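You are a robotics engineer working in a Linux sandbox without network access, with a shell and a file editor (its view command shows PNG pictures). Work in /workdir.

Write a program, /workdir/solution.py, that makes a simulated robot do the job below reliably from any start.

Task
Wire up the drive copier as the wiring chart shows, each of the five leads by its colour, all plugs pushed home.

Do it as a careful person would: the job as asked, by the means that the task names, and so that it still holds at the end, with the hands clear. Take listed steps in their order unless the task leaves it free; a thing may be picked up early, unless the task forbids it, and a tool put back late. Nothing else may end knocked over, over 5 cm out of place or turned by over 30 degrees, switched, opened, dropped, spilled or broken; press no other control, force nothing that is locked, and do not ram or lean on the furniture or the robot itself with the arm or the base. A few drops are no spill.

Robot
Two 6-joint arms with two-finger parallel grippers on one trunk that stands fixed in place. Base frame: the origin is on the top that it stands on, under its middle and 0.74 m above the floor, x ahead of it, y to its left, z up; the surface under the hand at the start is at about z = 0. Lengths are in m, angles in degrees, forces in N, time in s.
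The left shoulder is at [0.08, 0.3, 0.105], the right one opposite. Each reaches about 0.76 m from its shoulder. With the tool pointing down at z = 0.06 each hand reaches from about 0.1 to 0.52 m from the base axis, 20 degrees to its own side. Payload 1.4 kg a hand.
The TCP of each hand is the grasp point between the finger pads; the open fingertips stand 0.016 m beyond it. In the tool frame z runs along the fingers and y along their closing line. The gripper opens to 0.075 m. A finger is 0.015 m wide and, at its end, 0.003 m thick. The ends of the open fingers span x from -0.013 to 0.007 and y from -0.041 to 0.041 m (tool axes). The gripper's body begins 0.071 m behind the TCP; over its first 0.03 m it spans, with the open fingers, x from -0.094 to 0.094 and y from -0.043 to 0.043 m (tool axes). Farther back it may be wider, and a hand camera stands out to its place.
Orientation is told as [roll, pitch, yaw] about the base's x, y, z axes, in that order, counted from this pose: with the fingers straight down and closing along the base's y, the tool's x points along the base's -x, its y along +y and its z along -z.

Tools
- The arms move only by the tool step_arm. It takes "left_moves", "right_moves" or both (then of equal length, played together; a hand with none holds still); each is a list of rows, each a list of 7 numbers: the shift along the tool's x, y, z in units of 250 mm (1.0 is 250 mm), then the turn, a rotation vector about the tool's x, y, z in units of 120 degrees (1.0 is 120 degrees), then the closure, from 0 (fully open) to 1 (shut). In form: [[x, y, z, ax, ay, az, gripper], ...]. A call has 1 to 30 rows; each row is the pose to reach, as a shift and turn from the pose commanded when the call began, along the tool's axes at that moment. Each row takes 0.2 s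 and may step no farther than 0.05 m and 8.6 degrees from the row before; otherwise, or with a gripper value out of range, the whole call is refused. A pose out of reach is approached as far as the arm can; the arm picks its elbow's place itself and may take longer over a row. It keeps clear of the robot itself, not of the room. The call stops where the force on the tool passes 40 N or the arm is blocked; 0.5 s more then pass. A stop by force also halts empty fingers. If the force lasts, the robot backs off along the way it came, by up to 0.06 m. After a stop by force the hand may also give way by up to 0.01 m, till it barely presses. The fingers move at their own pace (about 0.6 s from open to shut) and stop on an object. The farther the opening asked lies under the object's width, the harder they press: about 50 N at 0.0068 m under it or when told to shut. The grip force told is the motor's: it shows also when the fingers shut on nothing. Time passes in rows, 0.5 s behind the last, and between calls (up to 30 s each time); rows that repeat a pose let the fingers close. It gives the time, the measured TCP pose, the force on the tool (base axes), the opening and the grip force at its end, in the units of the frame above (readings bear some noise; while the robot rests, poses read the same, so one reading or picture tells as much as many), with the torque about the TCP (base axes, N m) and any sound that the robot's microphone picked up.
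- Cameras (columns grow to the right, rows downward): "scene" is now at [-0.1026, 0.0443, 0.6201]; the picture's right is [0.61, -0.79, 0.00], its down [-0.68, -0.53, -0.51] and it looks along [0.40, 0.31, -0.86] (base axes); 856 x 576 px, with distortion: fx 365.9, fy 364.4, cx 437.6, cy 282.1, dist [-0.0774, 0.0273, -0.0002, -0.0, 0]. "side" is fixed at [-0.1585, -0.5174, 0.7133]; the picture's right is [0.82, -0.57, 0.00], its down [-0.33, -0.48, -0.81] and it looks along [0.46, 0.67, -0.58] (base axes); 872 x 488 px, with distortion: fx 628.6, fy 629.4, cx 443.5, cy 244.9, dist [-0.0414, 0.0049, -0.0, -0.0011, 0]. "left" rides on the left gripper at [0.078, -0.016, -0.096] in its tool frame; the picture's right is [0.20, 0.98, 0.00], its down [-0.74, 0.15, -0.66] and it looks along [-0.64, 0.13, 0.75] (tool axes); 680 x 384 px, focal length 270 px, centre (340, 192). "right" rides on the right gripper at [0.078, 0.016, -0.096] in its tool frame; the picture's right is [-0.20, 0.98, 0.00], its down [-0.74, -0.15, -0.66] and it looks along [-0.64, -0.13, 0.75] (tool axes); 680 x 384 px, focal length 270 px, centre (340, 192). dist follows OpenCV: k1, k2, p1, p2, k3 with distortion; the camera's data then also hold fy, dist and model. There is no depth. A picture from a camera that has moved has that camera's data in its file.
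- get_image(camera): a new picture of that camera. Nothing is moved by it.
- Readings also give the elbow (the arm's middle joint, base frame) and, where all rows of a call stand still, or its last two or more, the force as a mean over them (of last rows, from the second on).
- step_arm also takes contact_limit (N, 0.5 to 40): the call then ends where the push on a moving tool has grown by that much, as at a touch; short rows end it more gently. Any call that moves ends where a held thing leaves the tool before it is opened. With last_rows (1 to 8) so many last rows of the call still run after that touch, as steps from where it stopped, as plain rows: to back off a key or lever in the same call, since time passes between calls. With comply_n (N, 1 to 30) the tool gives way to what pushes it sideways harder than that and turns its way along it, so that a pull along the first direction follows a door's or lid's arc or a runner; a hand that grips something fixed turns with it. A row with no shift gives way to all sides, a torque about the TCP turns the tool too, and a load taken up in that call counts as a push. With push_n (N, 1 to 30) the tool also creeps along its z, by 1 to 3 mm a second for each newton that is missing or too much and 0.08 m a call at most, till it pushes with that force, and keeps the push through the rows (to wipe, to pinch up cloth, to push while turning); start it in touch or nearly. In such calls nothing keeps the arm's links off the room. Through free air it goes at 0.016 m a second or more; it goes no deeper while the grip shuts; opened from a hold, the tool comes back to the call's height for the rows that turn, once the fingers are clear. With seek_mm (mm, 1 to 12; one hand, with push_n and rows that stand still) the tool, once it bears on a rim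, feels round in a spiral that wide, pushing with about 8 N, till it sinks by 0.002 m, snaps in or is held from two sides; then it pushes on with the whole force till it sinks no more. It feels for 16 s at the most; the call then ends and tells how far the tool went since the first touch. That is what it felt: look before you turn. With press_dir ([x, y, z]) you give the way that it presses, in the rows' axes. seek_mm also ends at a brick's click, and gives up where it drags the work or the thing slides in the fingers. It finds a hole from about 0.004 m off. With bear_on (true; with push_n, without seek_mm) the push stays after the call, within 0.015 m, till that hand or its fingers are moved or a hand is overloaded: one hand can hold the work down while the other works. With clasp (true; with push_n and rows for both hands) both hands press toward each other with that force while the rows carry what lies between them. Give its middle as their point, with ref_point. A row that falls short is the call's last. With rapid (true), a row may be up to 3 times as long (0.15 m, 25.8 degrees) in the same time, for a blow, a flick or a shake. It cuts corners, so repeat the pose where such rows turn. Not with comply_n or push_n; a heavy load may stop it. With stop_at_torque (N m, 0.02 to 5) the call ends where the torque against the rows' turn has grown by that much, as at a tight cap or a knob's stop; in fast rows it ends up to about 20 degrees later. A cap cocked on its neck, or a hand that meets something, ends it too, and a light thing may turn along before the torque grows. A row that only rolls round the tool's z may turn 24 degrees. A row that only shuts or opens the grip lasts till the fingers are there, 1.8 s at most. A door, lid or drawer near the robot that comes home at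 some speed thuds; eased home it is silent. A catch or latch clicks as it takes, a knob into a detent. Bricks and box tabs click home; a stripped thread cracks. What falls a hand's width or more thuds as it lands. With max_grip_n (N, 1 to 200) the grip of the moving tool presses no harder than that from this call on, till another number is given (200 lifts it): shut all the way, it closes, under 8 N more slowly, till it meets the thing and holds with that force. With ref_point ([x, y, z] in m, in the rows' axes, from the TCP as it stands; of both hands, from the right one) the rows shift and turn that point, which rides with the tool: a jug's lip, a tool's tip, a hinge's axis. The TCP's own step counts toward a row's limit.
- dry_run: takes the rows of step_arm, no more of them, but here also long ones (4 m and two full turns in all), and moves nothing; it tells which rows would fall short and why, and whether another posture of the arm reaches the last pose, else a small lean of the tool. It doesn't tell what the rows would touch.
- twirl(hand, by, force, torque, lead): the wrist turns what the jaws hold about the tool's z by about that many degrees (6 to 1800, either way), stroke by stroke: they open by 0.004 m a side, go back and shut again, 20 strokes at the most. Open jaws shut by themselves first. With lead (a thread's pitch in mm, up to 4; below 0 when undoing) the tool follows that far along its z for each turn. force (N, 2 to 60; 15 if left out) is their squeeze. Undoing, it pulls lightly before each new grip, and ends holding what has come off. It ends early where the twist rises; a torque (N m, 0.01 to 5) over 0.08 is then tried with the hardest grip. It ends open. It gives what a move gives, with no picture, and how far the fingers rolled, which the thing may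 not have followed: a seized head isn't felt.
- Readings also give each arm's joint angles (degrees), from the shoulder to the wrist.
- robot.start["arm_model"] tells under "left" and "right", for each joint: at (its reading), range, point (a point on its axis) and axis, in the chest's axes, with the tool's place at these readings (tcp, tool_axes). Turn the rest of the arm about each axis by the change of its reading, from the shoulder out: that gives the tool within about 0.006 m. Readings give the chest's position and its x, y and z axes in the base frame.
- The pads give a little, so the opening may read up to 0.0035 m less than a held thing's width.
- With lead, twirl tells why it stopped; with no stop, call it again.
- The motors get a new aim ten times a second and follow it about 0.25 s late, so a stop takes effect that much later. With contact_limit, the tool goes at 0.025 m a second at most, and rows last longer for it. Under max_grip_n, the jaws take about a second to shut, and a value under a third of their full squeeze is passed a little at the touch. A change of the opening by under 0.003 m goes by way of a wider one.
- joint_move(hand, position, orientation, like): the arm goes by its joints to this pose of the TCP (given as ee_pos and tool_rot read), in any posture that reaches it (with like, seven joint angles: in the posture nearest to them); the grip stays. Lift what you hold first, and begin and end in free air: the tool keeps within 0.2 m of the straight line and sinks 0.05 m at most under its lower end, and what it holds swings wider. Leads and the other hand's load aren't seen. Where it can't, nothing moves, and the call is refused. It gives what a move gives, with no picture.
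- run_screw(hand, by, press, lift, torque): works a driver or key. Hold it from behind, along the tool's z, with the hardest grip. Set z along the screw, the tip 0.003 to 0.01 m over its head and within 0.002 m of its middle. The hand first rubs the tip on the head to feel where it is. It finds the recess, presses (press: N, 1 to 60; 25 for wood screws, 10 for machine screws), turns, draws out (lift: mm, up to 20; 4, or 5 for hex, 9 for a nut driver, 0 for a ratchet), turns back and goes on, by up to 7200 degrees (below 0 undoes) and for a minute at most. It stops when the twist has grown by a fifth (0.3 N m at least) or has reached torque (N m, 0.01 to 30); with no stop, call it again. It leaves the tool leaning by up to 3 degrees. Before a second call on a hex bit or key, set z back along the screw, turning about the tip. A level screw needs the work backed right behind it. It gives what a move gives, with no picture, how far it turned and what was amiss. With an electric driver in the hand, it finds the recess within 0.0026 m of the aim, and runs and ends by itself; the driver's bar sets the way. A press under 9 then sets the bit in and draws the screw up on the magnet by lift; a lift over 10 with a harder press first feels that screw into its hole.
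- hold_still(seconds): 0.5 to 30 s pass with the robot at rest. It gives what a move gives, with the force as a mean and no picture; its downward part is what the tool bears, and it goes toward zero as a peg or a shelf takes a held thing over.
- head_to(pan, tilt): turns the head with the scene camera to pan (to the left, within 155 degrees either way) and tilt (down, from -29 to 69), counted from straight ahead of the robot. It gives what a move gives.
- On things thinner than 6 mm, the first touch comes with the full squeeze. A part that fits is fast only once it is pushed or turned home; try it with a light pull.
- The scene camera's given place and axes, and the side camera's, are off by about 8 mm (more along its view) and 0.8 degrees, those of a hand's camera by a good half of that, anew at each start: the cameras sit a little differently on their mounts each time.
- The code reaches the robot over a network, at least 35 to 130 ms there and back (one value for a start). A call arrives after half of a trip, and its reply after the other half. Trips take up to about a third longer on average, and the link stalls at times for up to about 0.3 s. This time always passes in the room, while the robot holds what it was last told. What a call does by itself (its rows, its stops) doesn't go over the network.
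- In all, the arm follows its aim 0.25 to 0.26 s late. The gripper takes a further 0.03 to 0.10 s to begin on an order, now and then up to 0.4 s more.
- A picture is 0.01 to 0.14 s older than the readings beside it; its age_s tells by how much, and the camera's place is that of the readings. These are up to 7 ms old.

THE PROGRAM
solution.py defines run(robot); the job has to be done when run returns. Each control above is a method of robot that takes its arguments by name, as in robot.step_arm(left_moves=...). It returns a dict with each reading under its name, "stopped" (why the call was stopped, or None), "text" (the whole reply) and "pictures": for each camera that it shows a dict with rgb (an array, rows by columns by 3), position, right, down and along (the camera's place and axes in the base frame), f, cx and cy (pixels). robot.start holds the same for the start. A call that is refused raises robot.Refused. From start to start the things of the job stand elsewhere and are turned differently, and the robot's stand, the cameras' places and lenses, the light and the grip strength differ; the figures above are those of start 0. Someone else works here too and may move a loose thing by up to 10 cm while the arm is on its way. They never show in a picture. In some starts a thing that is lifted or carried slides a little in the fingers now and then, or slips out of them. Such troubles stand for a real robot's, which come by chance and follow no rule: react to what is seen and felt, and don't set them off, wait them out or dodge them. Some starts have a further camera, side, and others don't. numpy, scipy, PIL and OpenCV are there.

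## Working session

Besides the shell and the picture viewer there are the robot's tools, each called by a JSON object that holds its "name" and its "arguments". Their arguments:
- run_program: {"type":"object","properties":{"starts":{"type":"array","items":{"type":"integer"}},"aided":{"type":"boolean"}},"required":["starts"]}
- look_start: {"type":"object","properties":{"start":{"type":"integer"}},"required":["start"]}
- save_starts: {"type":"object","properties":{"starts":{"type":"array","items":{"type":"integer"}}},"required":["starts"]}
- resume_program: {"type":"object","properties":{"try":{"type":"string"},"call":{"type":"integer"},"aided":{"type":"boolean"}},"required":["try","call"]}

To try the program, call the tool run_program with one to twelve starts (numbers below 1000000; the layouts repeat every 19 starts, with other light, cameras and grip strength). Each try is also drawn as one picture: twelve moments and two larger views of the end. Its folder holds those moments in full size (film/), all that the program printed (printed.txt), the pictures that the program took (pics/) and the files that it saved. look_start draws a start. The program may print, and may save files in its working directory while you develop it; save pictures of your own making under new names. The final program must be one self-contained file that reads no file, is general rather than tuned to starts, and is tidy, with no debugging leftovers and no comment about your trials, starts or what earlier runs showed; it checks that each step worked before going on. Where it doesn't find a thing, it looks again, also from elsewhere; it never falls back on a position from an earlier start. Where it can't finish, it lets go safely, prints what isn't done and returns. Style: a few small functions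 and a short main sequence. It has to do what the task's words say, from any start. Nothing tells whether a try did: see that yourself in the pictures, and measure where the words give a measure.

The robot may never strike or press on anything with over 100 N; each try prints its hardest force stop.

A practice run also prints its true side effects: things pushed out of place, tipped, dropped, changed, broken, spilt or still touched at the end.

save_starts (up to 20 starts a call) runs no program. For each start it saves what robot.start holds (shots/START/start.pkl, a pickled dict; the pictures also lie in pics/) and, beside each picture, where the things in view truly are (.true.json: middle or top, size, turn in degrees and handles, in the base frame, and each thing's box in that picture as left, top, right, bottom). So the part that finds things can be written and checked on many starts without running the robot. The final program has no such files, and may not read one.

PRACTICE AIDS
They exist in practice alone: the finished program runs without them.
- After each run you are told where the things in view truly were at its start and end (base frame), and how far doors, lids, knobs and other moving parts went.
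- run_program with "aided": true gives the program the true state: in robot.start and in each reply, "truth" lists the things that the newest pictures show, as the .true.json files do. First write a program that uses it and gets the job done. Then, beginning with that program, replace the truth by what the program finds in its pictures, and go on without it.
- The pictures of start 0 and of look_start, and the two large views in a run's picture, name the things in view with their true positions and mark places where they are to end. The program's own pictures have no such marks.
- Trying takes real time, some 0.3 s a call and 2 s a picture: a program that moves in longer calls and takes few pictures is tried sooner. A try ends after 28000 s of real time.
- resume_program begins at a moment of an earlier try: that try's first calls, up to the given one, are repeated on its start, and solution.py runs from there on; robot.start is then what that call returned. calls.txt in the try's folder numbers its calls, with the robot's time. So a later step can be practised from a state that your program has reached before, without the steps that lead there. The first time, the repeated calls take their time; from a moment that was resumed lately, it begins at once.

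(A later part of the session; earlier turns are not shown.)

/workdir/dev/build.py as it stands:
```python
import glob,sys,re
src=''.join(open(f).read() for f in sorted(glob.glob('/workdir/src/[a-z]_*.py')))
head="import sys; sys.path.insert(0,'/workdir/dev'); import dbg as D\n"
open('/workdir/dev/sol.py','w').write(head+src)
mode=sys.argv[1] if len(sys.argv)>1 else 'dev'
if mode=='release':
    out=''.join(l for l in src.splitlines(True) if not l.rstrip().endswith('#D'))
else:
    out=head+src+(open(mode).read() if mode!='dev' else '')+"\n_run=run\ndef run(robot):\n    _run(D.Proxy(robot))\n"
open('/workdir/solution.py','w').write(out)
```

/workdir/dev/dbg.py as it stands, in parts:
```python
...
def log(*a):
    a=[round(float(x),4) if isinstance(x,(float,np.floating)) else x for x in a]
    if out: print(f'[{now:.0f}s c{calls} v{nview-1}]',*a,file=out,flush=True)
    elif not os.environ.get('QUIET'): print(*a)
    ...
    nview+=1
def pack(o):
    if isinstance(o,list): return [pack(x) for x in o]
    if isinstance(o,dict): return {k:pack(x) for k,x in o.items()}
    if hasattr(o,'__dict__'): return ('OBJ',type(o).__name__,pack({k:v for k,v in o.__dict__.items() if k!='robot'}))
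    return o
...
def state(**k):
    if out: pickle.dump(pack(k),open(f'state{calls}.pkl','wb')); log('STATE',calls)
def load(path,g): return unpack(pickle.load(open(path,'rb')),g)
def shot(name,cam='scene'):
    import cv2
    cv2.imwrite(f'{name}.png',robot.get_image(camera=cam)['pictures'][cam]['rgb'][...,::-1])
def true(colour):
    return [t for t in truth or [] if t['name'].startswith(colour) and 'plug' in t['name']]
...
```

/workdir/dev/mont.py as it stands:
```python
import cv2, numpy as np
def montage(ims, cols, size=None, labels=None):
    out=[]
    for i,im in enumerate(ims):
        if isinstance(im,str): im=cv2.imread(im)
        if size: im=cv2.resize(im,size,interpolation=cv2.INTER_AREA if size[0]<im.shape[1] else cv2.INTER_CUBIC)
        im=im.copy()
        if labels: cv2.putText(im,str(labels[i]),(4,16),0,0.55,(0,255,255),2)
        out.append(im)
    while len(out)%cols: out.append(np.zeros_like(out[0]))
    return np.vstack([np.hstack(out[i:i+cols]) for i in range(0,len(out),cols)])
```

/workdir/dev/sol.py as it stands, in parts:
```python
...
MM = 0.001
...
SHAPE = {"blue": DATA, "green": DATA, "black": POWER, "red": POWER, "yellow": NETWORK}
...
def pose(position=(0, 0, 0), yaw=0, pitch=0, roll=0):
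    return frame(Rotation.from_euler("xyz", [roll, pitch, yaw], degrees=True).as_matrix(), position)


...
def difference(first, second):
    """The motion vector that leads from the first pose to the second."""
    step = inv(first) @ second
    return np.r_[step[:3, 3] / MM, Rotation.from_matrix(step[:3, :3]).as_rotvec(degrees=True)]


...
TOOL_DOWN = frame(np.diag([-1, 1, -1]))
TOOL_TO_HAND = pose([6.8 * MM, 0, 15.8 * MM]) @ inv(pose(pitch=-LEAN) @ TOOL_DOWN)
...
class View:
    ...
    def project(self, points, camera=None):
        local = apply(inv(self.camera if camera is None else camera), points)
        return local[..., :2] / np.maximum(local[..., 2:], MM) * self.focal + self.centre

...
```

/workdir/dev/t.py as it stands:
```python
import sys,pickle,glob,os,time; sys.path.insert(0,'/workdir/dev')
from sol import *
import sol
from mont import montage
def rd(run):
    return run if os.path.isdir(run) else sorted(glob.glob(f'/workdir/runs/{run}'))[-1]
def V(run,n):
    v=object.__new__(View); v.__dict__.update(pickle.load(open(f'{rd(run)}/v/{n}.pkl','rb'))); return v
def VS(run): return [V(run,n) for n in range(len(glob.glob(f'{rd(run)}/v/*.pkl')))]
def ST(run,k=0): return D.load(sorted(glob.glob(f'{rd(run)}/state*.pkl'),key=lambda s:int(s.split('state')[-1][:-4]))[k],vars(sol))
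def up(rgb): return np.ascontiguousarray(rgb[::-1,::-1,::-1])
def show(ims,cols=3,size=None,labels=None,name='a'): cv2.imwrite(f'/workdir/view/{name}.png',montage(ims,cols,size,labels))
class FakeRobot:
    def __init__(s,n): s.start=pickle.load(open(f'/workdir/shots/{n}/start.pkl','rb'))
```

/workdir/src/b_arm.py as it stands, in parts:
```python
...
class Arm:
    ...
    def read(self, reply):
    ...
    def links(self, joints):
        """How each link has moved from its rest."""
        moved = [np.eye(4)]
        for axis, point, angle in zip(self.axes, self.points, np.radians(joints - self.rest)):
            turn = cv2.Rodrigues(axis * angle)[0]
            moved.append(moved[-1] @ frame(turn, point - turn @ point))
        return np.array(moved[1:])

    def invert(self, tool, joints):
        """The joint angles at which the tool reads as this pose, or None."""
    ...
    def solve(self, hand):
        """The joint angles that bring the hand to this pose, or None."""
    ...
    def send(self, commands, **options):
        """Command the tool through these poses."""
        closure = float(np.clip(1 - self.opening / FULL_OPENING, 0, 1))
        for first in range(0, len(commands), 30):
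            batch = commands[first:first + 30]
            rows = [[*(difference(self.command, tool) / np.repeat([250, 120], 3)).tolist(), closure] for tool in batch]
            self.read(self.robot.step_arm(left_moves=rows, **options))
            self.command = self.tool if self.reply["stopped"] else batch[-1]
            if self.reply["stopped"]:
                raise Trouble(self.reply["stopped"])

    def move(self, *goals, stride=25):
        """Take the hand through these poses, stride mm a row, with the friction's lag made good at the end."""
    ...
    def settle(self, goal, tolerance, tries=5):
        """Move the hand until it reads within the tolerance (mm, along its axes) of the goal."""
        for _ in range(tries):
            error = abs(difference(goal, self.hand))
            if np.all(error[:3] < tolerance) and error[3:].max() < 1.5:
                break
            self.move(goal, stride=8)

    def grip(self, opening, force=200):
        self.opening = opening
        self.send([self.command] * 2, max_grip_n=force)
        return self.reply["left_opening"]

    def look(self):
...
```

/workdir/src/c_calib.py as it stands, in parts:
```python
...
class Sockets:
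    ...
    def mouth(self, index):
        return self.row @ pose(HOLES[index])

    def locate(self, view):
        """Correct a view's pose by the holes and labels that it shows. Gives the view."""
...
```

{"name": "run_program", "arguments": {"starts": [6], "aided": true}}

```text
start 6: the program ran to its end; ended at 43 s after 43 calls; force stops 0; side effects: none; picture: runs/007_start6/film.png
truly, at the start (base frame, m): yellow network lead middle [0.339, 0.332, 0.003]; yellow network plug middle [0.349, 0.529, 0.007], turned -3.0 degrees; yellow network plug middle [0.329, 0.134, 0.007], turned 177.0 degrees; red power lead middle [0.305, 0.455, 0.003]; red power plug middle [0.329, 0.651, 0.006], turned -7.0 degrees; red power plug middle [0.279, 0.26, 0.006], turned 173.0 degrees; green data lead middle [0.254, 0.357, 0.003]; green data plug middle [0.258, 0.554, 0.005], turned -1.0 degrees; green data plug middle [0.25, 0.16, 0.005], turned 179.0 degrees; black power lead middle [0.227, 0.429, 0.003]; black power plug middle [0.233, 0.626, 0.006], turned -2.0 degrees; black power plug middle [0.222, 0.232, 0.006], turned 178.0 degrees; blue data lead middle [0.162, 0.33, 0.003]; blue data plug middle [0.132, 0.525, 0.005], turned 9.0 degrees; blue data plug middle [0.191, 0.135, 0.005], turned -171.0 degrees; knurled board screw middle [0.336, -0.272, 0.02], turned -90.0 degrees
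truly, at the end (base frame, m): yellow network lead middle [0.339, 0.332, 0.003]; yellow network plug middle [0.349, 0.529, 0.007], turned -3.0 degrees; yellow network plug middle [0.329, 0.134, 0.007], turned 177.0 degrees; red power lead middle [0.305, 0.455, 0.003]; red power plug middle [0.329, 0.651, 0.006], turned -7.0 degrees; red power plug middle [0.279, 0.26, 0.006], turned 173.0 degrees; green data lead middle [0.254, 0.357, 0.003]; green data plug middle [0.258, 0.554, 0.005], turned -1.0 degrees; green data plug middle [0.25, 0.16, 0.005], turned 179.0 degrees; black power lead middle [0.227, 0.429, 0.003]; black power plug middle [0.233, 0.626, 0.006], turned -2.0 degrees; black power plug middle [0.222, 0.232, 0.006], turned 178.0 degrees; blue data lead middle [0.162, 0.33, 0.003]; blue data plug middle [0.191, 0.135, 0.005], turned -171.0 degrees; knurled board screw middle [0.336, -0.272, 0.02], turned -90.0 degrees; new board middle [0.366, -0.22, 0.021], turned -90.0 degrees
```

```bash
cd /workdir && cat runs/007_start6/log.txt | cut -c1-220
```

```text
[6s c6 v2] mount [-0.65 -2.34  4.22 -0.1  -0.04 -0.07]
[8s c9 v4] calib 1 [0.   0.26 0.35 2.99 0.02 0.31] [ 0.    0.   -0.05 -0.01  0.01 -0.  ] -2.1431 [411.08 632.13] -1.0334 slack 0.0213 px 0.0306
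[9s c11 v5] calib 2 [0.   0.05 0.3  3.07 0.55 1.3 ] [ 0.06  0.03 -0.05 -0.01  0.05  0.02] -2.4286 [387.81 618.73] -0.3363 slack 0.1146 px 0.0441
[12s c13 v6] calib 3 [-0.   -0.01  0.2   3.55  0.62  1.03] [ 0.03  0.01 -0.03 -0.07  0.06 -0.03] -1.8037 [382.38 621.51] 0.7569 slack 0.2769 px 0.0407
[15s c17 v8] calib 5 [-0.    0.04  0.25  3.51  0.55  0.95] [-0.08 -0.08  0.24 -0.02  0.21 -0.01] -1.2024 [380.99 620.88] 0.5708 slack 0.3945 px 0.0528
[26s c27 v13] calib 10 [-0.    0.24  0.64  3.06  0.58  0.94] [-0.35  0.01  0.77 -0.05  0.33 -0.01] 0.7202 [380.87 620.54] 0.5032 slack 0.5313 px 0.0651
[28s c28 v13] STATE 28
[30s c30 v14] locate 7 [-0.17 -0.04 -0.32 -0.07  0.07 -0.12] 0.0604
[32s c32 v15] locate 7 [ 0.16  0.38  0.04 -0.06 -0.1   0.05] 0.1011
[34s c34 v16] locate 4 [-0.06  0.05 -0.35  0.01  0.16 -0.07] 0.148
[37s c36 v17] locate 16 [ 0.26 -0.25  0.37  0.13 -0.28 -0.18] 0.0891
[39s c38 v18] locate 10 [ 0.68 -0.18  0.7  -0.01 -0.26 -0.09] 0.0334
[41s c40 v19] locate 6 [-0.39  0.59  0.61  0.16 -0.25  0.1 ] 0.1522
[43s c42 v20] locate 3 [ 0.17  0.35  0.31  0.16 -0.03 -0.01] 0.0248
[43s c43 v20] blue (191,135,5|-171,90,h10)
[43s c43 v20] green (258,554,5|-1,90,h10) (250,160,5|179,90,h10)
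[43s c43 v20] black (233,626,6|-2,90,h12) (222,232,6|178,90,h12)
[43s c43 v20] red (329,651,6|-7,90,h12) (279,260,6|173,90,h12)
[43s c43 v20] yellow (349,529,7|-3,90,h13) (329,134,7|177,90,h13)
```

```bash
cd /workdir && cat > dev/x_common.py <<'E'
def restore(robot,path):
    s=D.load(path,globals()); arm=s['arm']; arm.robot=robot; return arm,s['sockets']
def tplug(sockets,colour,pick):
    ts=D.true(colour); t=pick(ts,key=lambda t:t['centre'][1])
    W=sockets.row@inv(pose([.405,.621,0]))
    return W@pose(t['centre'],t['yaw']+90)@pose([-(SHAPE[colour][1,0]-.010)/2,0,0])
def take(arm,sockets,colour,pick):
    P=tplug(sockets,colour,pick); L,w,h=SHAPE[colour][0]
    G=P@pose([-L/2+.007,0,-h/2+.0012])
    arm.opening=w+.012
    arm.move(pose([0,0,.06])@G); arm.look()
    arm.move(pose([0,0,.02])@G); arm.look()
    arm.settle(G,.7); arm.look(); D.log('at',difference(G,arm.hand))
    D.log('grip',arm.grip(0),arm.grip(0),difference(G,arm.hand)); arm.look(); D.log(D.tr(colour))
    held=inv(arm.hand)@P; held=pose(held[:3,3]*[1,0,1])
    arm.move(pose([0,0,.05])@G); arm.look(); D.log(D.tr(colour))
    return held
def report(arm,sockets,goal,colour,tag):
    v=sockets.locate(arm.look())
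    D.log(tag,'read',difference(goal,arm.hand),'seen',difference(goal,v.hand),'F',arm.reply['left_contact_force'],D.tr(colour))
    return v
E
cat dev/x_common.py > dev/x.py; cat >> dev/x.py <<'E'
def run(robot):
    arm,sockets=restore(robot,'/workdir/runs/007_start6/state28.pkl')
    arm.look(); colour='yellow'
    held=take(arm,sockets,colour,max)
    home=sockets.mouth(7)@pose([-.012,0,0])@inv(held)
    arm.move(pose([0,0,.03])@home@pose([-.05,0,0]),home@pose([-.04,0,0])); report(arm,sockets,home,colour,'far')
    for d in (25,20,17,14,11,8,5,2,0,-2,-4,-6,-8):
        try: arm.move(home@pose([-d*MM,0,0]),stride=4)
        except Trouble as e: D.log(e)
        report(arm,sockets,home,colour,d)
    D.shot('scene')
    arm.grip(.025); report(arm,sockets,home,colour,'open')
    arm.move(pose([0,0,.04])@home@pose([-.01,0,0])); report(arm,sockets,home,colour,'up')
    D.shot('scene2')
E
python3 dev/build.py dev/x.py
```

```text
(no output)
```

{"name": "resume_program", "arguments": {"try": "007_start6", "call": 28, "aided": true}}

```text
start 6: the program ran to its end; ended at 57 s after 47 calls; force stops 0; side effects: none; picture: runs/008_start6/film.png
truly, at the start (base frame, m): yellow network lead middle [0.339, 0.332, 0.003]; yellow network plug middle [0.349, 0.529, 0.007], turned -3.0 degrees; yellow network plug middle [0.329, 0.134, 0.007], turned 177.0 degrees; red power lead middle [0.305, 0.455, 0.003]; red power plug middle [0.329, 0.651, 0.006], turned -7.0 degrees; red power plug middle [0.279, 0.26, 0.006], turned 173.0 degrees; green data lead middle [0.254, 0.357, 0.003]; green data plug middle [0.258, 0.554, 0.005], turned -1.0 degrees; green data plug middle [0.25, 0.16, 0.005], turned 179.0 degrees; black power lead middle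 [0.227, 0.429, 0.003]; black power plug middle [0.233, 0.626, 0.006], turned -2.0 degrees; black power plug middle [0.222, 0.232, 0.006], turned 178.0 degrees; blue data lead middle [0.162, 0.33, 0.003]; blue data plug middle [0.132, 0.525, 0.005], turned 9.0 degrees; blue data plug middle [0.191, 0.135, 0.005], turned -171.0 degrees; knurled board screw middle [0.336, -0.272, 0.02], turned -90.0 degrees
truly, at the end (base frame, m): yellow network lead middle [0.295, 0.288, 0.007]; yellow network plug middle [0.371, 0.326, 0.007], turned -122.0 degrees; yellow network plug middle [0.334, 0.123, 0.007], turned -173.0 degrees; red power lead middle [0.305, 0.455, 0.003]; red power plug middle [0.329, 0.651, 0.006], turned -7.0 degrees; red power plug middle [0.279, 0.259, 0.006], turned 173.0 degrees; green data lead middle [0.254, 0.357, 0.003]; green data plug middle [0.258, 0.554, 0.005], turned -1.0 degrees; green data plug middle [0.25, 0.16, 0.005], turned 179.0 degrees; black power lead middle [0.227, 0.429, 0.003]; black power plug middle [0.233, 0.626, 0.006], turned -2.0 degrees; black power plug middle [0.222, 0.232, 0.006], turned 178.0 degrees; blue data lead middle [0.162, 0.33, 0.003]; blue data plug middle [0.191, 0.135, 0.005], turned -171.0 degrees; knurled board screw middle [0.336, -0.272, 0.02], turned -90.0 degrees; new board middle [0.366, -0.22, 0.021], turned -90.0 degrees
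```

```bash
cd /workdir && R=$(ls -d runs/* | tail -1); echo $R; grep -v locate $R/log.txt | cut -c1-240; cat > dev/sv.py <<'E'
from t import *
# sv.py run cols crop views...
run=sys.argv[1]; cols=int(sys.argv[2]); crop=int(sys.argv[3]); ns=[int(a) for a in sys.argv[4:]]
ims=[]
for n in ns:
    v=V(run,n); im=up(v.rgb)
    if crop:
        c=np.int32([679,383]-v.project([[0,0,0]],v.mount)[0]); h=[0,150,100,60][crop]
        im=cv2.resize(im[max(c[1]-h*3//4,0):c[1]+h*3//4,c[0]-h:c[0]+h],(400,300),interpolation=cv2.INTER_CUBIC)
    ims.append(im)
show(ims,cols,None,[str(n) for n in ns])
E
```

```text
runs/008_start6
[34s c8 v3] at [ 0.36  0.    0.49 -0.03 -0.05 -0.13]
[36s c10 v3] grip 0.0142 0.0142 [ 0.5   0.17  0.54  0.04 -0.15 -0.09]
[36s c11 v4] (343,531,7|-4,90,h13) (329,135,7|177,90,h13)
[38s c13 v5] (341,528,51|-4,89,h14) (329,137,7|180,90,h13)
[41s c15 v6] far read [-38.01   3.49   1.19   0.39  -0.12   0.83] seen [-38.31   3.74   1.3    0.44  -0.43   0.9 ] F [1.0, 1.4, 1.1] (355,325,26|-90,91,h14) (332,129,7|165,90,h13)
[43s c17 v7] 25 read [-26.44  -0.11  -2.36  -0.22   0.41   0.02] seen [-27.13   0.25  -2.17  -0.12   0.1    0.04] F [-1.3, 0.0, -0.5] (366,321,23|-90,91,h14) (332,129,7|165,90,h13)
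[44s c19 v8] 20 read [-21.78   0.43  -2.61  -0.01   0.17   0.01] seen [-22.51   0.54  -2.3   -0.05  -0.17   0.02] F [-1.7, 1.3, -0.4] (371,322,23|-90,91,h14) (332,129,7|165,90,h13)
[44s c21 v9] 17 read [-20.09   0.33  -2.98   0.07   0.37  -0.03] seen [-20.55   0.55  -2.4    0.06   0.02  -0.04] F [-1.2, 0.2, -0.2] (373,322,23|-90,91,h14) (332,129,7|165,90,h13)
[46s c23 v10] 14 read [-16.83  -0.4   -2.27   0.18   0.53  -0.04] seen [-17.27   0.04  -1.68   0.2    0.18  -0.03] F [-1.4, 0.6, 0.5] (376,321,24|-90,90,h13) (333,127,7|170,90,h13)
[47s c25 v11] 11 read [-16.43   0.12  -2.27   0.04   0.93   0.04] seen [-17.1    0.01  -1.6    0.09   0.56   0.05] F [-5.7, 0.7, 2.7] (376,321,24|-90,90,h13) (333,127,7|170,90,h13)
[48s c27 v12] 8 read [-16.37  -0.51  -1.65  -0.06   1.48   0.13] seen [-17.2   -0.11  -1.13  -0.03   1.12   0.18] F [-6.8, 0.4, 4.5] (376,321,24|-90,89,h14) (333,127,7|170,90,h13)
[48s c29 v13] 5 read [-16.08  -0.53  -1.55  -0.16   1.88   0.04] seen [-17.11  -0.11  -0.86  -0.06   1.51   0.17] F [-8.8, -0.7, 4.9] (376,321,24|-90,89,h14) (333,127,7|170,90,h13)
[49s c31 v14] 2 read [-15.9   -0.28  -1.2   -0.15   2.33   0.24] seen [-17.02  -0.12  -0.61  -0.12   1.97   0.2 ] F [-10.5, -0.5, 7.6] (377,321,24|-90,89,h15) (333,127,7|170,90,h13)
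[50s c33 v15] 0 read [-16.22  -0.69  -1.37   0.01   2.83  -0.06] seen [-17.02   0.    -0.31   0.1    2.46  -0.02] F [-10.8, 0.7, 7.5] (377,321,25|-90,88,h15) (333,127,7|170,90,h13)
[51s c35 v16] -2 read [-15.98  -0.87  -0.96  -0.1    3.08   0.02] seen [-17.    -0.13  -0.12  -0.02   2.72   0.13] F [-11.1, 0.4, 6.3] (377,321,25|-90,88,h15) (333,127,7|170,90,h13)
[52s c37 v17] -4 read [-15.78  -0.98  -0.84  -0.2    3.38   0.14] seen [-16.95  -0.21   0.    -0.11   3.02   0.23] F [-12.1, 0.7, 10.0] (377,321,25|-90,87,h15) (333,127,7|170,90,h13)
[53s c39 v18] -6 read [-15.82  -0.8   -0.78  -0.19   3.98   0.13] seen [-16.96  -0.21   0.31  -0.15   3.6    0.23] F [-13.7, 0.8, 10.4] (377,321,25|-90,87,h16) (333,127,7|170,90,h13)
[54s c41 v19] -8 read [-15.9   -0.95  -0.66  -0.25   4.23   0.09] seen [-16.97  -0.22   0.45  -0.15   3.86   0.22] F [-13.3, -0.4, 11.2] (377,321,25|-90,87,h16) (333,127,7|170,90,h13)
[55s c44 v20] open read [ 1.84  0.21 -2.58 -0.11  1.48  0.11] seen [ 1.02  0.63 -2.33  0.    1.14  0.15] F [-4.0, 1.0, 2.1] (371,326,7|-122,90,h13) (334,123,7|-173,90,h13)
[56s c46 v21] up read [-11.73  -1.04  38.23  -0.13   0.32  -0.18] seen [-12.46  -1.18  38.26  -0.12   0.04  -0.17] F [0.5, -0.4, -1.7] (371,326,7|-122,90,h13) (334,123,7|-173,90,h13)
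```

```bash
cd /workdir/dev && python3 sv.py '008*' 4 2 0 1 2 3 4 5 6 7 10 19 20 21; tail -22 ../runs/008_start6/replies.txt | cut -c1-200 | head -8
```

```text
4 32.2 step_arm {'left_moves': 2} [0.3409, 0.5247, 0.0479] [-4.5, -37.3, 89.2] [-0.2, 1.5, 1.5] 0.0273 0.0 [-30.8, 5.4, 0.0, 120.4, 28.4, 118.3, 50.3] []
6 33.5 step_arm {'left_moves': 3} [0.3397, 0.5271, 0.0262] [-3.8, -37.2, 88.7] [-0.1, -0.7, 1.7] 0.0273 0.0 [-31.3, 7.8, 0.0, 123.0, 23.5, 118.2, 49.6] []
7 34.2 step_arm {'left_moves': 1} [0.3399, 0.525, 0.0252] [-3.7, -37.1, 88.4] [1.1, 0.5, -0.3] 0.0273 0.1 [-30.9, 7.8, 0.0, 123.2, 23.5, 118.2, 49.7] []
9 35.5 step_arm {'left_moves': 2, 'max_grip_n': 200} [0.3398, 0.525, 0.0252] [-3.6, -37.1, 88.4] [-0.9, 0.4, 2.0] 0.0142 51.0 [-30.9, 7.8, 0.0, 123.2, 23.5, 118.3, 49.7] []
10 36.4 step_arm {'left_moves': 2, 'max_grip_n': 200} [0.3398, 0.525, 0.0252] [-3.6, -37.2, 88.4] [-0.2, 0.1, 3.1] 0.0142 51.1 [-30.9, 7.8, 0.0, 123.2, 23.5, 118.3, 49.7] []
12 37.7 step_arm {'left_moves': 3} [0.3386, 0.5233, 0.0709] [-3.1, -36.5, 88.2] [-0.2, 0.8, -1.3] 0.0142 51.1 [-30.9, 4.1, 0.0, 115.9, 35.4, 118.0, 50.1] []
14 40.9 step_arm {'left_moves': 13} [0.3408, 0.3256, 0.0476] [1.2, -39.4, -0.7] [1.0, 1.4, 1.1] 0.0141 50.7 [-6.3, -20.2, 0.0, 145.2, 15.7, 86.8, -5.4] []
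16 42.6 step_arm {'left_moves': 5} [0.3528, 0.3223, 0.044] [0.4, -38.9, -1.0] [-1.3, 0.0, -0.5] 0.0141 51.0 [-5.7, -16.3, 0.0, 143.3, 14.3, 86.2, -5.3] []
```

View /workdir/view/a.png

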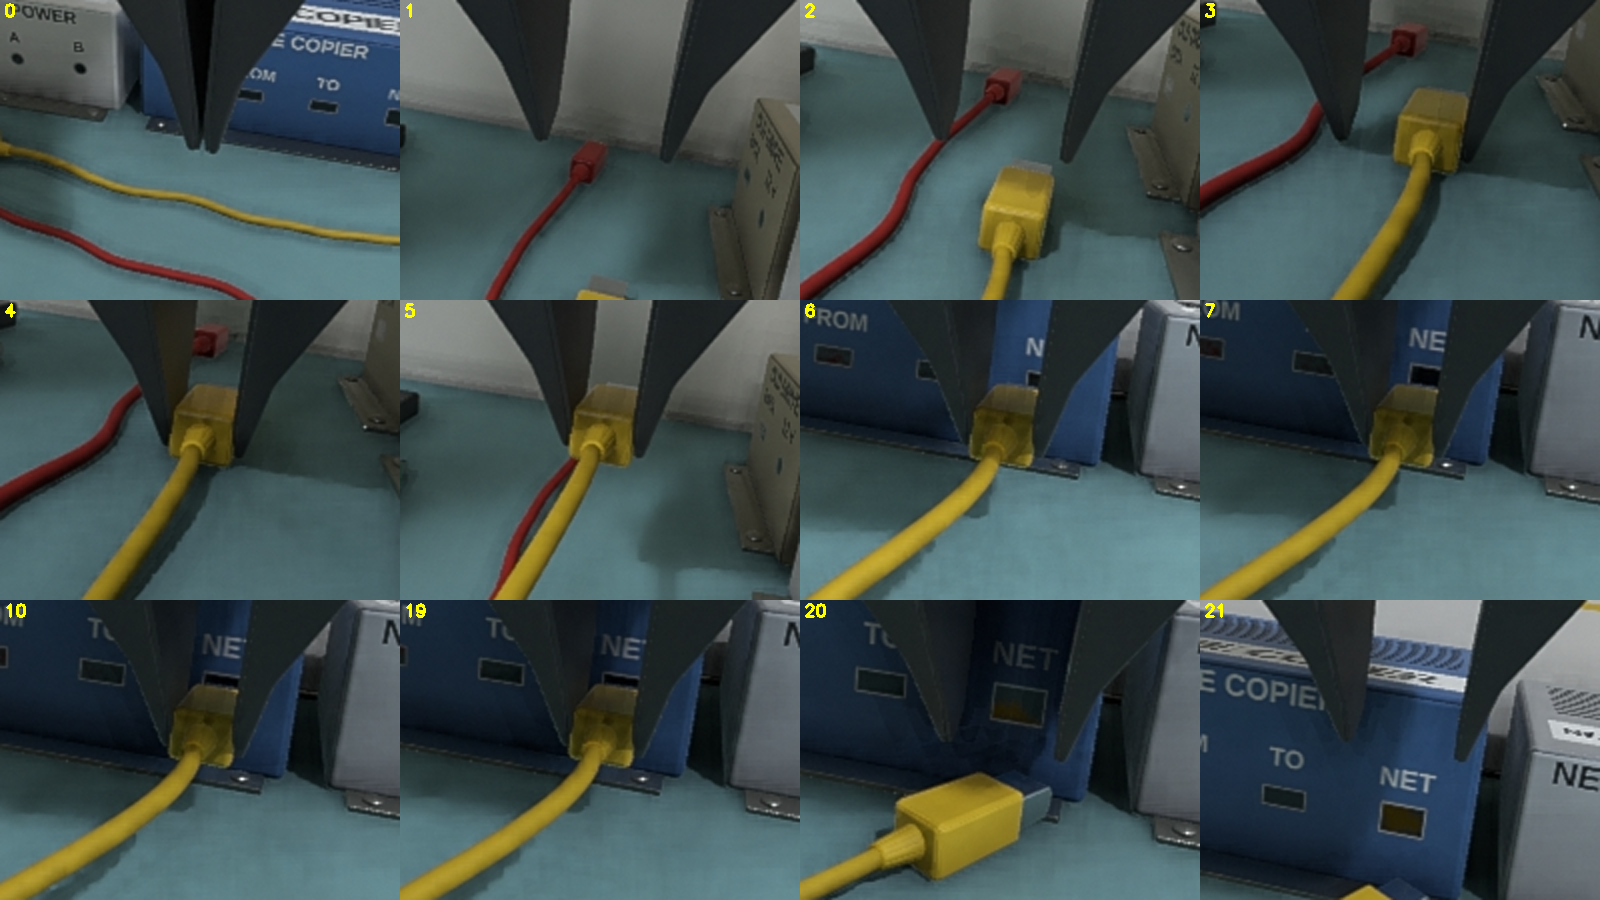

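```bash
cd /workdir && sed -n '26,32p' runs/008_start6/calls.txt | cut -c1-150; python3 - <<'E'
s=open('src/b_arm.py').read()
s=s.replace("""            if self.reply["stopped"]:
                raise""","""            D.sent(self)  #D
            if self.reply["stopped"]:
                raise""")
open('src/b_arm.py','w').write(s)
s=open('dev/dbg.py').read()
s=s.replace("def pack(o):","""def sent(a):
    c=a.invert(a.command,a.joints)
    pickle.dump(dict(call=calls,cmd=c,q=a.joints,F=a.reply['left_contact_force'],M=a.reply['left_moment'],command=a.command,tool=a.tool,opening=a.reply['left_opening']),open('sent.pkl','ab'))
def sents(run):
    f=open(run+'/sent.pkl','rb'); o=[]
    while True:
        try: o.append(pickle.load(f))
        except EOFError: return o
def pack(o):""",1)
open('dev/dbg.py','w').write(s)
E
sed -i 's/\[.405,.621,0\]/[.400,.620,0]/' dev/x_common.py
cat dev/x_common.py > dev/x.py; cat >> dev/x.py <<'E'
def run(robot):
    arm,sockets=restore(robot,'/workdir/runs/007_start6/state28.pkl')
    arm.look(); colour='green'
    held=take(arm,sockets,colour,max)
    home=sockets.mouth(6)@pose([-.012,0,0])@inv(held)
    arm.move(pose([0,0,.03])@home@pose([-.05,0,0]),home@pose([-.04,0,0])); report(arm,sockets,home,colour,'far')
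    D.state(arm=arm,sockets=sockets,home=home,held=held)
    g=home@pose([-.018,0,0])
    for k in range(4):
        arm.move(g,stride=8); v=report(arm,sockets,home,colour,'pre')
    d=(arm.to_hand[:3,0]).tolist()
    try: arm.send([arm.command]*30,push_n=15,seek_mm=4,press_dir=d)
    except Trouble as e: D.log(e)
    report(arm,sockets,home,colour,'seek')
    arm.send([arm.command]*2); report(arm,sockets,home,colour,'still')
    D.shot('scene')
    arm.grip(.025); report(arm,sockets,home,colour,'open')
    arm.move(pose([0,0,.04])@home@pose([-.01,0,0])); report(arm,sockets,home,colour,'up')
    D.shot('scene2')
E
python3 dev/build.py dev/x.py
```

```text
26 25.5 s step_arm
27 25.5 s get_image
28 28.1 s step_arm
29 28.1 s get_image
30 31.2 s step_arm
31 31.3 s get_image
32 32.2 s step_arm
```

{"name": "resume_program", "arguments": {"try": "007_start6", "call": 28, "aided": true}}

```text
start 6: the program ran to its end; ended at 70 s after 36 calls; force stops 0; side effects: none; picture: runs/009_start6/film.png
truly, at the start (base frame, m): yellow network lead middle [0.339, 0.332, 0.003]; yellow network plug middle [0.349, 0.529, 0.007], turned -3.0 degrees; yellow network plug middle [0.329, 0.134, 0.007], turned 177.0 degrees; red power lead middle [0.305, 0.455, 0.003]; red power plug middle [0.329, 0.651, 0.006], turned -7.0 degrees; red power plug middle [0.279, 0.26, 0.006], turned 173.0 degrees; green data lead middle [0.254, 0.357, 0.003]; green data plug middle [0.258, 0.554, 0.005], turned -1.0 degrees; green data plug middle [0.25, 0.16, 0.005], turned 179.0 degrees; black power lead middle [0.227, 0.429, 0.003]; black power plug middle [0.233, 0.626, 0.006], turned -2.0 degrees; black power plug middle [0.222, 0.232, 0.006], turned 178.0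 degrees; blue data lead middle [0.162, 0.33, 0.003]; blue data plug middle [0.132, 0.525, 0.005], turned 9.0 degrees; blue data plug middle [0.191, 0.135, 0.005], turned -171.0 degrees; knurled board screw middle [0.336, -0.272, 0.02], turned -90.0 degrees
truly, at the end (base frame, m): yellow network lead middle [0.339, 0.332, 0.003]; yellow network plug middle [0.349, 0.529, 0.007], turned -3.0 degrees; yellow network plug middle [0.329, 0.134, 0.007], turned 177.0 degrees; red power lead middle [0.305, 0.455, 0.003]; red power plug middle [0.279, 0.26, 0.006], turned 173.0 degrees; green data lead middle [0.255, 0.286, 0.007]; green data plug middle [0.372, 0.36, 0.005], turned -105.0 degrees; green data plug middle [0.255, 0.109, 0.005], turned -179.0 degrees; black power lead middle [0.227, 0.429, 0.003]; black power plug middle [0.233, 0.626, 0.006], turned -2.0 degrees; black power plug middle [0.222, 0.232, 0.006], turned 180.0 degrees; blue data lead middle [0.162, 0.33, 0.003]; blue data plug middle [0.132, 0.525, 0.005], turned 9.0 degrees; blue data plug middle [0.191, 0.135, 0.005], turned -171.0 degrees; knurled board screw middle [0.336, -0.272, 0.02], turned -90.0 degrees; new board middle [0.366, -0.22, 0.021], turned -90.0 degrees
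```

```bash
cd /workdir && R=$(ls -d runs/* | tail -1); echo $R; grep -v locate $R/log.txt | cut -c1-330; cd dev; cat > sj.py <<'E'
from t import *
S=D.sents(rd(sys.argv[1])); a=int(sys.argv[2]) if len(sys.argv)>2 else 0; b=int(sys.argv[3]) if len(sys.argv)>3 else 1e9
for p,s in zip(S,S[1:]):
    if a<=s['call']<=b: print(s['call'],'moved',s['q']-p['q'],'lag',s['cmd']-s['q'],s['F'],s['M'])
E
python3 sj.py '009*'
```

```text
runs/009_start6
[36s c11 v3] at [ 1.28 -0.4   1.58 -0.22 -0.26 -0.11]
[39s c13 v3] grip 0.0159 0.0159 [ 1.26  0.26  1.4   0.03 -0.37 -0.03]
[39s c14 v4] (257,554,6|-1,91,h12) (250,160,5|179,90,h10)
[40s c16 v5] (254,550,49|-1,90,h12) (251,161,5|179,90,h10)
[43s c18 v6] far read [-39.2    1.85   0.58   0.35  -0.16   0.63] seen [-39.63   2.22   0.85   0.45  -0.44   0.76] F [-0.1, 0.3, 0.5] (350,361,28|-89,92,h12) (255,111,5|175,90,h10)
[43s c18 v6] STATE 18
[45s c20 v7] pre read [-19.33   0.44  -2.04   0.06   0.38   0.12] seen [-20.04   0.59  -1.56   0.06   0.05   0.14] F [-2.5, 0.2, -1.0] (370,360,26|-90,91,h12) (255,110,5|176,90,h10)
[46s c22 v8] pre read [-18.41  -0.79  -0.63  -0.27   0.14  -0.11] seen [-19.28  -0.11  -0.88  -0.14  -0.13   0.01] F [-0.2, -0.3, -1.3] (371,359,27|-90,91,h12) (255,110,5|177,90,h10)
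[46s c24 v9] pre read [-18.65   0.06  -0.91   0.02   0.16  -0.12] seen [-19.28   0.59  -0.74   0.03  -0.14   0.08] F [0.6, -0.3, -0.6] (371,360,27|-90,91,h12) (255,110,5|177,90,h10)
[47s c26 v10] pre read [-18.34  -0.02  -0.57  -0.03   0.11  -0.08] seen [-19.21   0.56  -0.69   0.03  -0.16   0.1 ] F [-0.8, 0.0, -0.1] (371,360,27|-90,91,h12) (255,110,5|177,90,h10)
[66s c27 v10] !! ['the left tool went since the first touch: [0.0035, -0.0001, 0.0066]']
[66s c28 v11] seek read [-11.3   -0.22  -0.82  -3.03  15.69   1.71] seen [-13.97   0.27  -1.92  -2.83  15.53   1.76] F [-10.5, -1.4, -2.1] (377,360,24|-88,75,h22) (255,109,5|179,90,h10)
[68s c30 v12] still read [-11.29  -0.22  -0.77  -3.03  15.69   1.7 ] seen [-13.92   0.31  -1.8   -2.84  15.52   1.76] F [-11.9, -1.3, 0.2] (377,360,24|-88,75,h22) (255,109,5|179,90,h10)
[69s c33 v13] open read [-7.3  -0.14  2.14 -2.99 15.05  0.85] seen [-10.21   2.49   1.09  -3.02  15.     0.96] F [-11.2, -0.5, -2.2] (372,360,5|-105,89,h11) (255,109,5|-179,90,h10)
[70s c35 v14] up read [ 6.02  0.48 34.91 -3.66 14.17  0.5 ] seen [ 3.12  2.48 33.6  -3.66 14.15  0.69] F [-9.1, -1.6, -6.5] (372,360,5|-105,89,h11) (255,109,5|-179,90,h10)
4 moved [ 0.21  2.92  5.6  -9.61 -0.12 -0.2 ] lag [ 0.54  0.74  0.58 -0.68  0.25  0.11] [-0.4, 1.0, 1.2] [-0.01, 0.04, -0.03]
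6 moved [-0.01  2.45  3.17 -5.75 -0.01 -0.04] lag [ 0.55  0.61  0.42 -0.25  0.56  0.64] [-0.3, -1.0, 4.5] [-0.05, 0.12, 0.05]
7 moved [ 0.02  0.02 -0.03  0.04  0.05  0.03] lag [0.53 0.59 0.19 0.6  0.52 0.62] [-2.2, -0.4, 2.3] [-0.01, 0.05, -0.04]
8 moved [ 0.05 -0.03  0.01 -0.01  0.02 -0.05] lag [0.49 0.61 0.26 0.61 0.48 0.67] [-0.6, 1.2, 0.6] [-0.04, -0.01, -0.02]
9 moved [0. 0. 0. 0. 0. 0.] lag [0.49 0.61 0.21 0.61 0.41 0.67] [-0.7, 0.7, 1.4] [-0.01, 0.04, -0.05]
10 moved [0. 0. 0. 0. 0. 0.] lag [0.49 0.61 0.21 0.61 0.41 0.67] [-0.2, 0.7, 1.5] [-0.04, 0.04, -0.06]
12 moved [0.11 0.03 0.03 0.04 0.3  0.02] lag [0.38 0.58 0.18 0.57 0.1  0.64] [-0.3, 0.4, 1.5] [-0.06, 0.03, -0.02]
13 moved [0. 0. 0. 0. 0. 0.] lag [0.38 0.58 0.18 0.57 0.1  0.64] [-0.1, 0.4, 2.4] [-0.04, 0.02, -0.03]
15 moved [ 0.21 -4.42 -7.5  13.2  -0.15  0.53] lag [-0.1  -0.65 -0.92  0.32 -0.46  0.11] [0.0, 0.2, -2.0] [0.06, -0.03, 0.0]
17 moved [ 29.33 -10.22  14.85 -13.03 -32.07 -50.9 ] lag [ 0.33  0.4   0.41 -0.19 -0.2   0.06] [-0.1, 0.3, 0.5] [0.0, 0.06, 0.07]
19 moved [ 1.44  5.63 -3.51 -1.65  0.41  0.85] lag [ 0.37  0.16 -0.56 -0.41  0.23  0.44] [-2.5, 0.2, -1.0] [-0.01, 0.04, -0.03]
21 moved [-0.14 -0.11 -0.18  0.14 -0.44  0.03] lag [ 0.19 -0.49 -0.38  0.05 -0.13  0.08] [-0.2, -0.3, -1.3] [0.02, 0.02, -0.02]
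23 moved [-0.1  -0.03  0.09 -0.1   0.23 -0.17] lag [ 0.29 -0.43 -0.08 -0.38  0.44  0.16] [0.6, -0.3, -0.6] [-0.02, 0.04, -0.01]
25 moved [ 0.08  0.   -0.07  0.02 -0.03  0.07] lag [ 0.21 -0.35 -0.3  -0.03  0.19  0.52] [-0.8, 0.0, -0.1] [0.03, 0.01, -0.01]
27 moved [  1.41  15.27 -18.37  18.65   2.09   2.34] lag [ -1.2  -15.62  18.07 -18.68  -1.89  -1.82] [-10.5, -1.4, -2.1] [0.06, 0.17, -0.04]
29 moved [-0.01 -0.   -0.01  0.01 -0.   -0.01] lag [ -1.19 -15.62  18.08 -18.7   -1.89  -1.81] [-11.9, -1.3, 0.2] [0.04, 0.1, -0.02]
32 moved [-0.28  0.09 -0.7   0.06 -0.47 -0.72] lag [ -0.91 -15.7   18.78 -18.76  -1.42  -1.09] [-11.2, -0.5, -2.2] [0.08, -0.3, -0.15]
34 moved [-0.1   0.1  -7.71  6.9  -0.95 -0.01] lag [ -0.96 -17.38  18.62 -16.17  -0.72  -1.52] [-9.1, -1.6, -6.5] [0.1, 0.1, -0.12]
```

```bash
cd /workdir/dev && python3 sv.py '009*' 4 3 2 3 4 5 6 10 11 13
```

```text
(no output)
```

View /workdir/view/a.png

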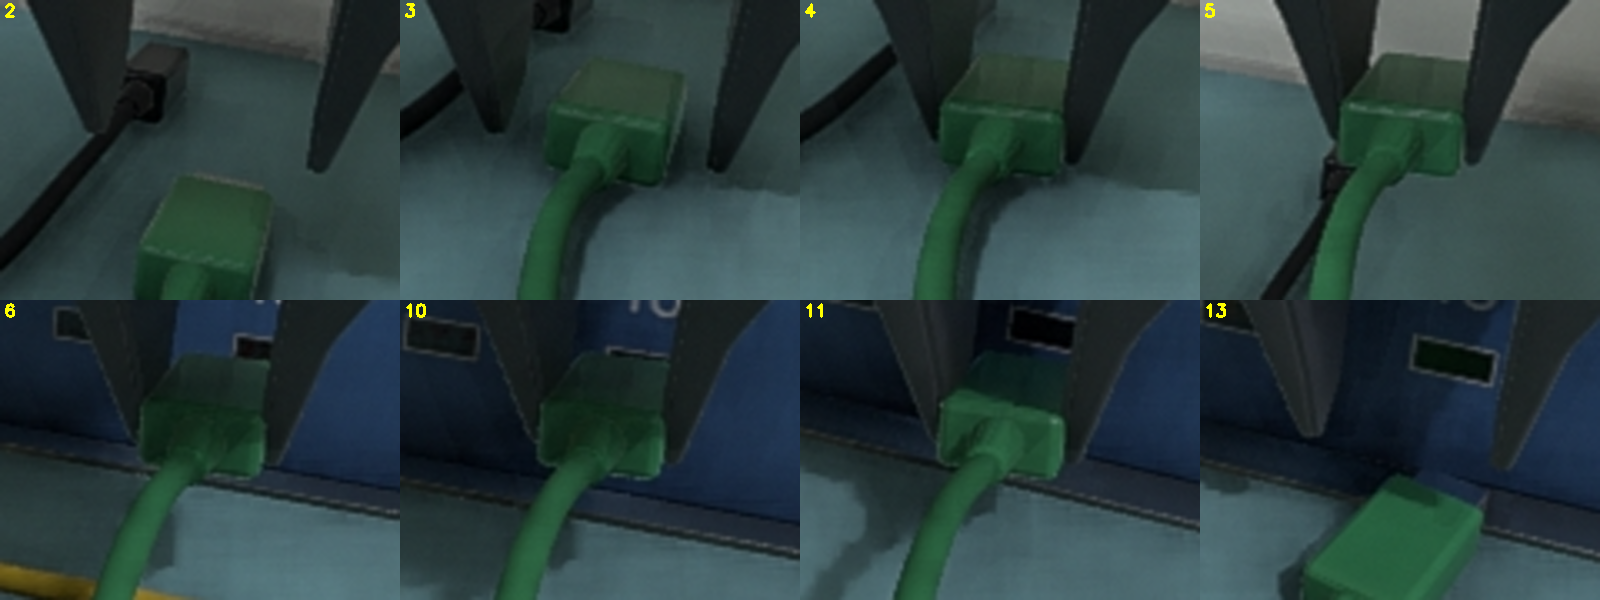

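```bash
cd /workdir && cat >> dev/x_common.py <<'E'
def resync(arm,tool):
    r=Rotation.from_matrix((tool@inv(TOOL_DOWN))[:3,:3]).as_euler('xyz',degrees=True)
    arm.read(arm.robot.joint_move(hand='left',position=tool[:3,3].tolist(),orientation=r.tolist(),like=np.insert(arm.joints,2,0).tolist())); arm.command=tool
def fk(arm,q): return arm.links(q)[-1]@arm.rest_tool
E
cat dev/x_common.py > dev/x.py; cat >> dev/x.py <<'E'
def run(robot):
    s=D.load('/workdir/runs/009_start6/state18.pkl',globals()); arm=s['arm']; arm.robot=robot; sockets=s['sockets']; home=s['home']; colour='green'
    resync(arm,arm.command)
    for idx in (6,1):
        home=sockets.mouth(idx)@pose([-.012,0,0])@inv(s['held'])
        g=home@pose([-.03,0,0]); q=arm.solve(g); arm.move(pose([0,0,.02])@g)
        for name,run_up in (('1deg,1row',[1,0]),('1.5deg,3rows',[1.5,1,.5,0]),('slow',[1.2,1.2,.8,.5,.3,.2,.1,0]),('dither',[1,-1,.9,-.85,.8,-.75,.7,-.65,.6,-.55,.5,-.45,.4,-.3,0])):
            for k in range(5):
                q1=q+np.random.randn(6)*.15
                sg=np.array([1,-1,1,-1,1,1])
                arm.send([fk(arm,q1+sg*a*1.0) for a in [run_up[0]*1.3]+run_up])
                D.log(name,arm.joints-q1,difference(fk(arm,q1)@TOOL_TO_HAND,arm.tool@TOOL_TO_HAND))
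E
python3 dev/build.py dev/x.py
```

```text
(no output)
```

{"name": "resume_program", "arguments": {"try": "009_start6", "call": 46, "aided": true}}

```text
start 6: the program ran to its end; ended at 137 s after 43 calls; force stops 0; side effects: cp green lead a is still touched; picture: runs/010_start6/film.png
truly, at the start (base frame, m): yellow network lead middle [0.339, 0.332, 0.003]; yellow network plug middle [0.349, 0.529, 0.007], turned -3.0 degrees; yellow network plug middle [0.329, 0.134, 0.007], turned 177.0 degrees; red power lead middle [0.305, 0.455, 0.003]; red power plug middle [0.329, 0.651, 0.006], turned -7.0 degrees; red power plug middle [0.279, 0.26, 0.006], turned 173.0 degrees; green data lead middle [0.254, 0.357, 0.003]; green data plug middle [0.258, 0.554, 0.005], turned -1.0 degrees; green data plug middle [0.25, 0.16, 0.005], turned 179.0 degrees; black power lead middle [0.227, 0.429, 0.003]; black power plug middle [0.233, 0.626, 0.006], turned -2.0 degrees; black power plug middle [0.222, 0.232, 0.006], turned 178.0 degrees; blue data lead middle [0.162, 0.33, 0.003]; blue data plug middle [0.132, 0.525, 0.005], turned 9.0 degrees; blue data plug middle [0.191, 0.135, 0.005], turned -171.0 degrees; knurled board screw middle [0.336, -0.272, 0.02], turned -90.0 degrees
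truly, at the end (base frame, m): yellow network lead middle [0.339, 0.332, 0.003]; yellow network plug middle [0.349, 0.529, 0.007], turned -3.0 degrees; yellow network plug middle [0.329, 0.134, 0.007], turned 177.0 degrees; red power lead middle [0.305, 0.455, 0.003]; red power plug middle [0.279, 0.26, 0.006], turned 173.0 degrees; green data lead middle [0.267, 0.44, 0.008]; green data plug middle [0.357, 0.582, 0.026], turned -90.0 degrees; green data plug middle [0.254, 0.247, 0.005], turned 180.0 degrees; black power lead middle [0.227, 0.429, 0.003]; black power plug middle [0.233, 0.626, 0.006], turned -2.0 degrees; black power plug middle [0.222, 0.232, 0.006], turned 179.0 degrees; blue data lead middle [0.162, 0.33, 0.003]; blue data plug middle [0.132, 0.525, 0.005], turned 9.0 degrees; blue data plug middle [0.191, 0.135, 0.005], turned -171.0 degrees; knurled board screw middle [0.336, -0.272, 0.02], turned -90.0 degrees; new board middle [0.366, -0.22, 0.021], turned -90.0 degrees
```

```bash
cd /workdir && R=$(ls -d runs/* | tail -1); echo $R; grep -v locate $R/log.txt | cut -d']' -f2- | cut -c1-330
```

```text
runs/010_start6
 1deg,1row [ 0.4  -0.17  0.58 -0.45  0.35  0.16] [-1.28 -1.44 -1.81  0.17  0.09 -0.02]
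 1deg,1row [ 0.12 -0.25  0.64 -0.34  0.31  0.04] [-2.24 -0.16 -2.03  0.19  0.15  0.1 ]
 1deg,1row [ 0.28 -0.4   0.67 -0.57  0.48  0.23] [-1.16 -0.44 -1.13  0.31 -0.14  0.22]
 1deg,1row [ 0.36 -0.17  0.62 -0.55  0.5   0.21] [-0.98 -0.86 -1.68  0.27 -0.    0.07]
 1deg,1row [ 0.36 -0.22  0.43 -0.2   0.5   0.25] [-1.5  -0.74 -1.32  0.22  0.13  0.18]
 1.5deg,3rows [ 0.2  -0.36  0.62 -0.36  0.43  0.4 ] [-1.8  -0.55 -1.44  0.11  0.    0.39]
 1.5deg,3rows [ 0.37 -0.28  0.75 -0.46  0.51  0.1 ] [-2.17 -0.92 -2.23  0.31  0.11 -0.  ]
 1.5deg,3rows [ 0.5  -0.19  0.65 -0.48  0.45  0.25] [-1.41 -1.66 -1.92  0.19  0.08  0.  ]
 1.5deg,3rows [ 0.25 -0.31  0.63 -0.45  0.29  0.33] [-1.54 -1.08 -1.42  0.02 -0.03  0.19]
 1.5deg,3rows [ 0.29 -0.3   0.75 -0.64  0.32  0.18] [-1.14 -0.94 -1.76  0.2  -0.13  0.04]
 slow [ 0.23 -0.62  1.06 -1.    0.44  0.37] [-1.25 -0.39 -1.29  0.28 -0.5   0.34]
 slow [ 0.3  -0.64  0.99 -0.58  0.57  0.42] [-2.55 -0.89 -1.66  0.28 -0.11  0.37]
 slow [ 0.24 -0.32  0.71 -0.34  0.3   0.22] [-2.15 -1.07 -1.82  0.07  0.08  0.07]
 slow [ 0.27 -0.27  0.91 -0.74  0.26  0.17] [-2.13 -1.17 -2.73  0.12  0.01  0.  ]
 slow [ 0.32 -0.47  0.93 -0.75  0.35  0.4 ] [-1.52 -1.53 -1.65  0.09 -0.25  0.19]
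 dither [ 0.07 -0.    0.16 -0.03  0.19  0.06] [-0.97  0.21 -0.88  0.1   0.14  0.11]
 dither [-0.01 -0.21  0.31  0.03  0.11 -0.17] [-1.65  0.02 -0.8   0.13  0.14 -0.08]
 dither [ 0.   -0.03  0.37  0.01  0.15  0.11] [-2.27 -0.23 -1.85 -0.05  0.33  0.16]
 dither [-0.05 -0.03  0.41 -0.31  0.02 -0.09] [-1.35  0.11 -1.72  0.06  0.07  0.02]
 dither [-0.06  0.03  0.28  0.09  0.08  0.03] [-2.06 -0.06 -1.78 -0.07  0.36  0.15]
 1deg,1row [ 0.08 -0.54  0.63 -0.13  0.18  0.24] [-1.3  -2.22  0.5   0.03  0.1   0.13]
 1deg,1row [ 0.09 -0.4   0.22  0.4  -0.01 -0.04] [-1.07 -2.27  1.01 -0.16  0.14 -0.11]
 1deg,1row [ 0.21 -0.11  0.82 -0.42  0.57  0.3 ] [-2.12 -2.28 -3.33 -0.1   0.56  0.28]
 1deg,1row [ 0.23 -0.32  0.46  0.2   0.31  0.16] [-1.46 -3.04 -0.77 -0.22  0.44  0.04]
 1deg,1row [ 0.33 -0.39  0.89 -0.24  0.52  0.27] [-1.85 -3.69 -2.26 -0.12  0.57  0.11]
 1.5deg,3rows [ 0.37 -0.44  0.79 -0.43  0.59  0.48] [-0.71 -2.69 -1.11  0.1   0.38  0.23]
 1.5deg,3rows [ 0.51 -0.73  0.81 -0.22  0.83  0.49] [-0.67 -3.38  0.43  0.29  0.44  0.17]
 1.5deg,3rows [ 0.08 -0.57  0.66 -0.19  0.34  0.08] [-1.59 -1.45  0.65  0.26  0.19  0.13]
 1.5deg,3rows [ 0.37 -0.72  0.9  -0.65  0.63  0.5 ] [-0.34 -2.39  0.26  0.41  0.16  0.27]
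 1.5deg,3rows [ 0.19 -0.58  0.76 -0.21  0.43  0.19] [-1.51 -2.22  0.01  0.19  0.27  0.16]
 slow [ 0.45 -0.43  0.79 -0.44  0.8   0.68] [-0.96 -2.79 -1.46  0.09  0.51  0.43]
 slow [ 0.48 -0.26  0.67 -0.45  0.82  0.59] [-0.47 -2.56 -1.9   0.1   0.59  0.3 ]
 slow [ 0.35 -0.47  0.59 -0.21  0.82  0.53] [-1.28 -2.18 -0.56  0.13  0.56  0.38]
 slow [ 0.36 -0.44  0.82 -0.44  0.69  0.45] [-1.1  -2.64 -1.09  0.18  0.41  0.27]
 slow [ 0.32 -0.4   0.92 -0.7   0.63  0.53] [-0.98 -2.13 -1.81  0.14  0.31  0.36]
 dither [ 0.01 -0.15  0.05  0.27  0.14  0.02] [-1.15 -0.61  0.27 -0.09  0.22  0.08]
 dither [-0.11 -0.3   0.52  0.02  0.1   0.1 ] [-2.47 -1.38 -0.57 -0.17  0.22  0.24]
 dither [ 0.04 -0.25  0.36  0.26  0.08  0.06] [-1.9  -2.29 -0.47 -0.29  0.32  0.09]
 dither [-0.06 -0.12  0.26  0.05 -0.02  0.21] [-1.   -1.28 -0.41 -0.27  0.07  0.21]
 dither [-0.18 -0.04  0.1   0.36 -0.01 -0.17] [-2.19 -0.66 -0.51 -0.24  0.28  0.07]
```

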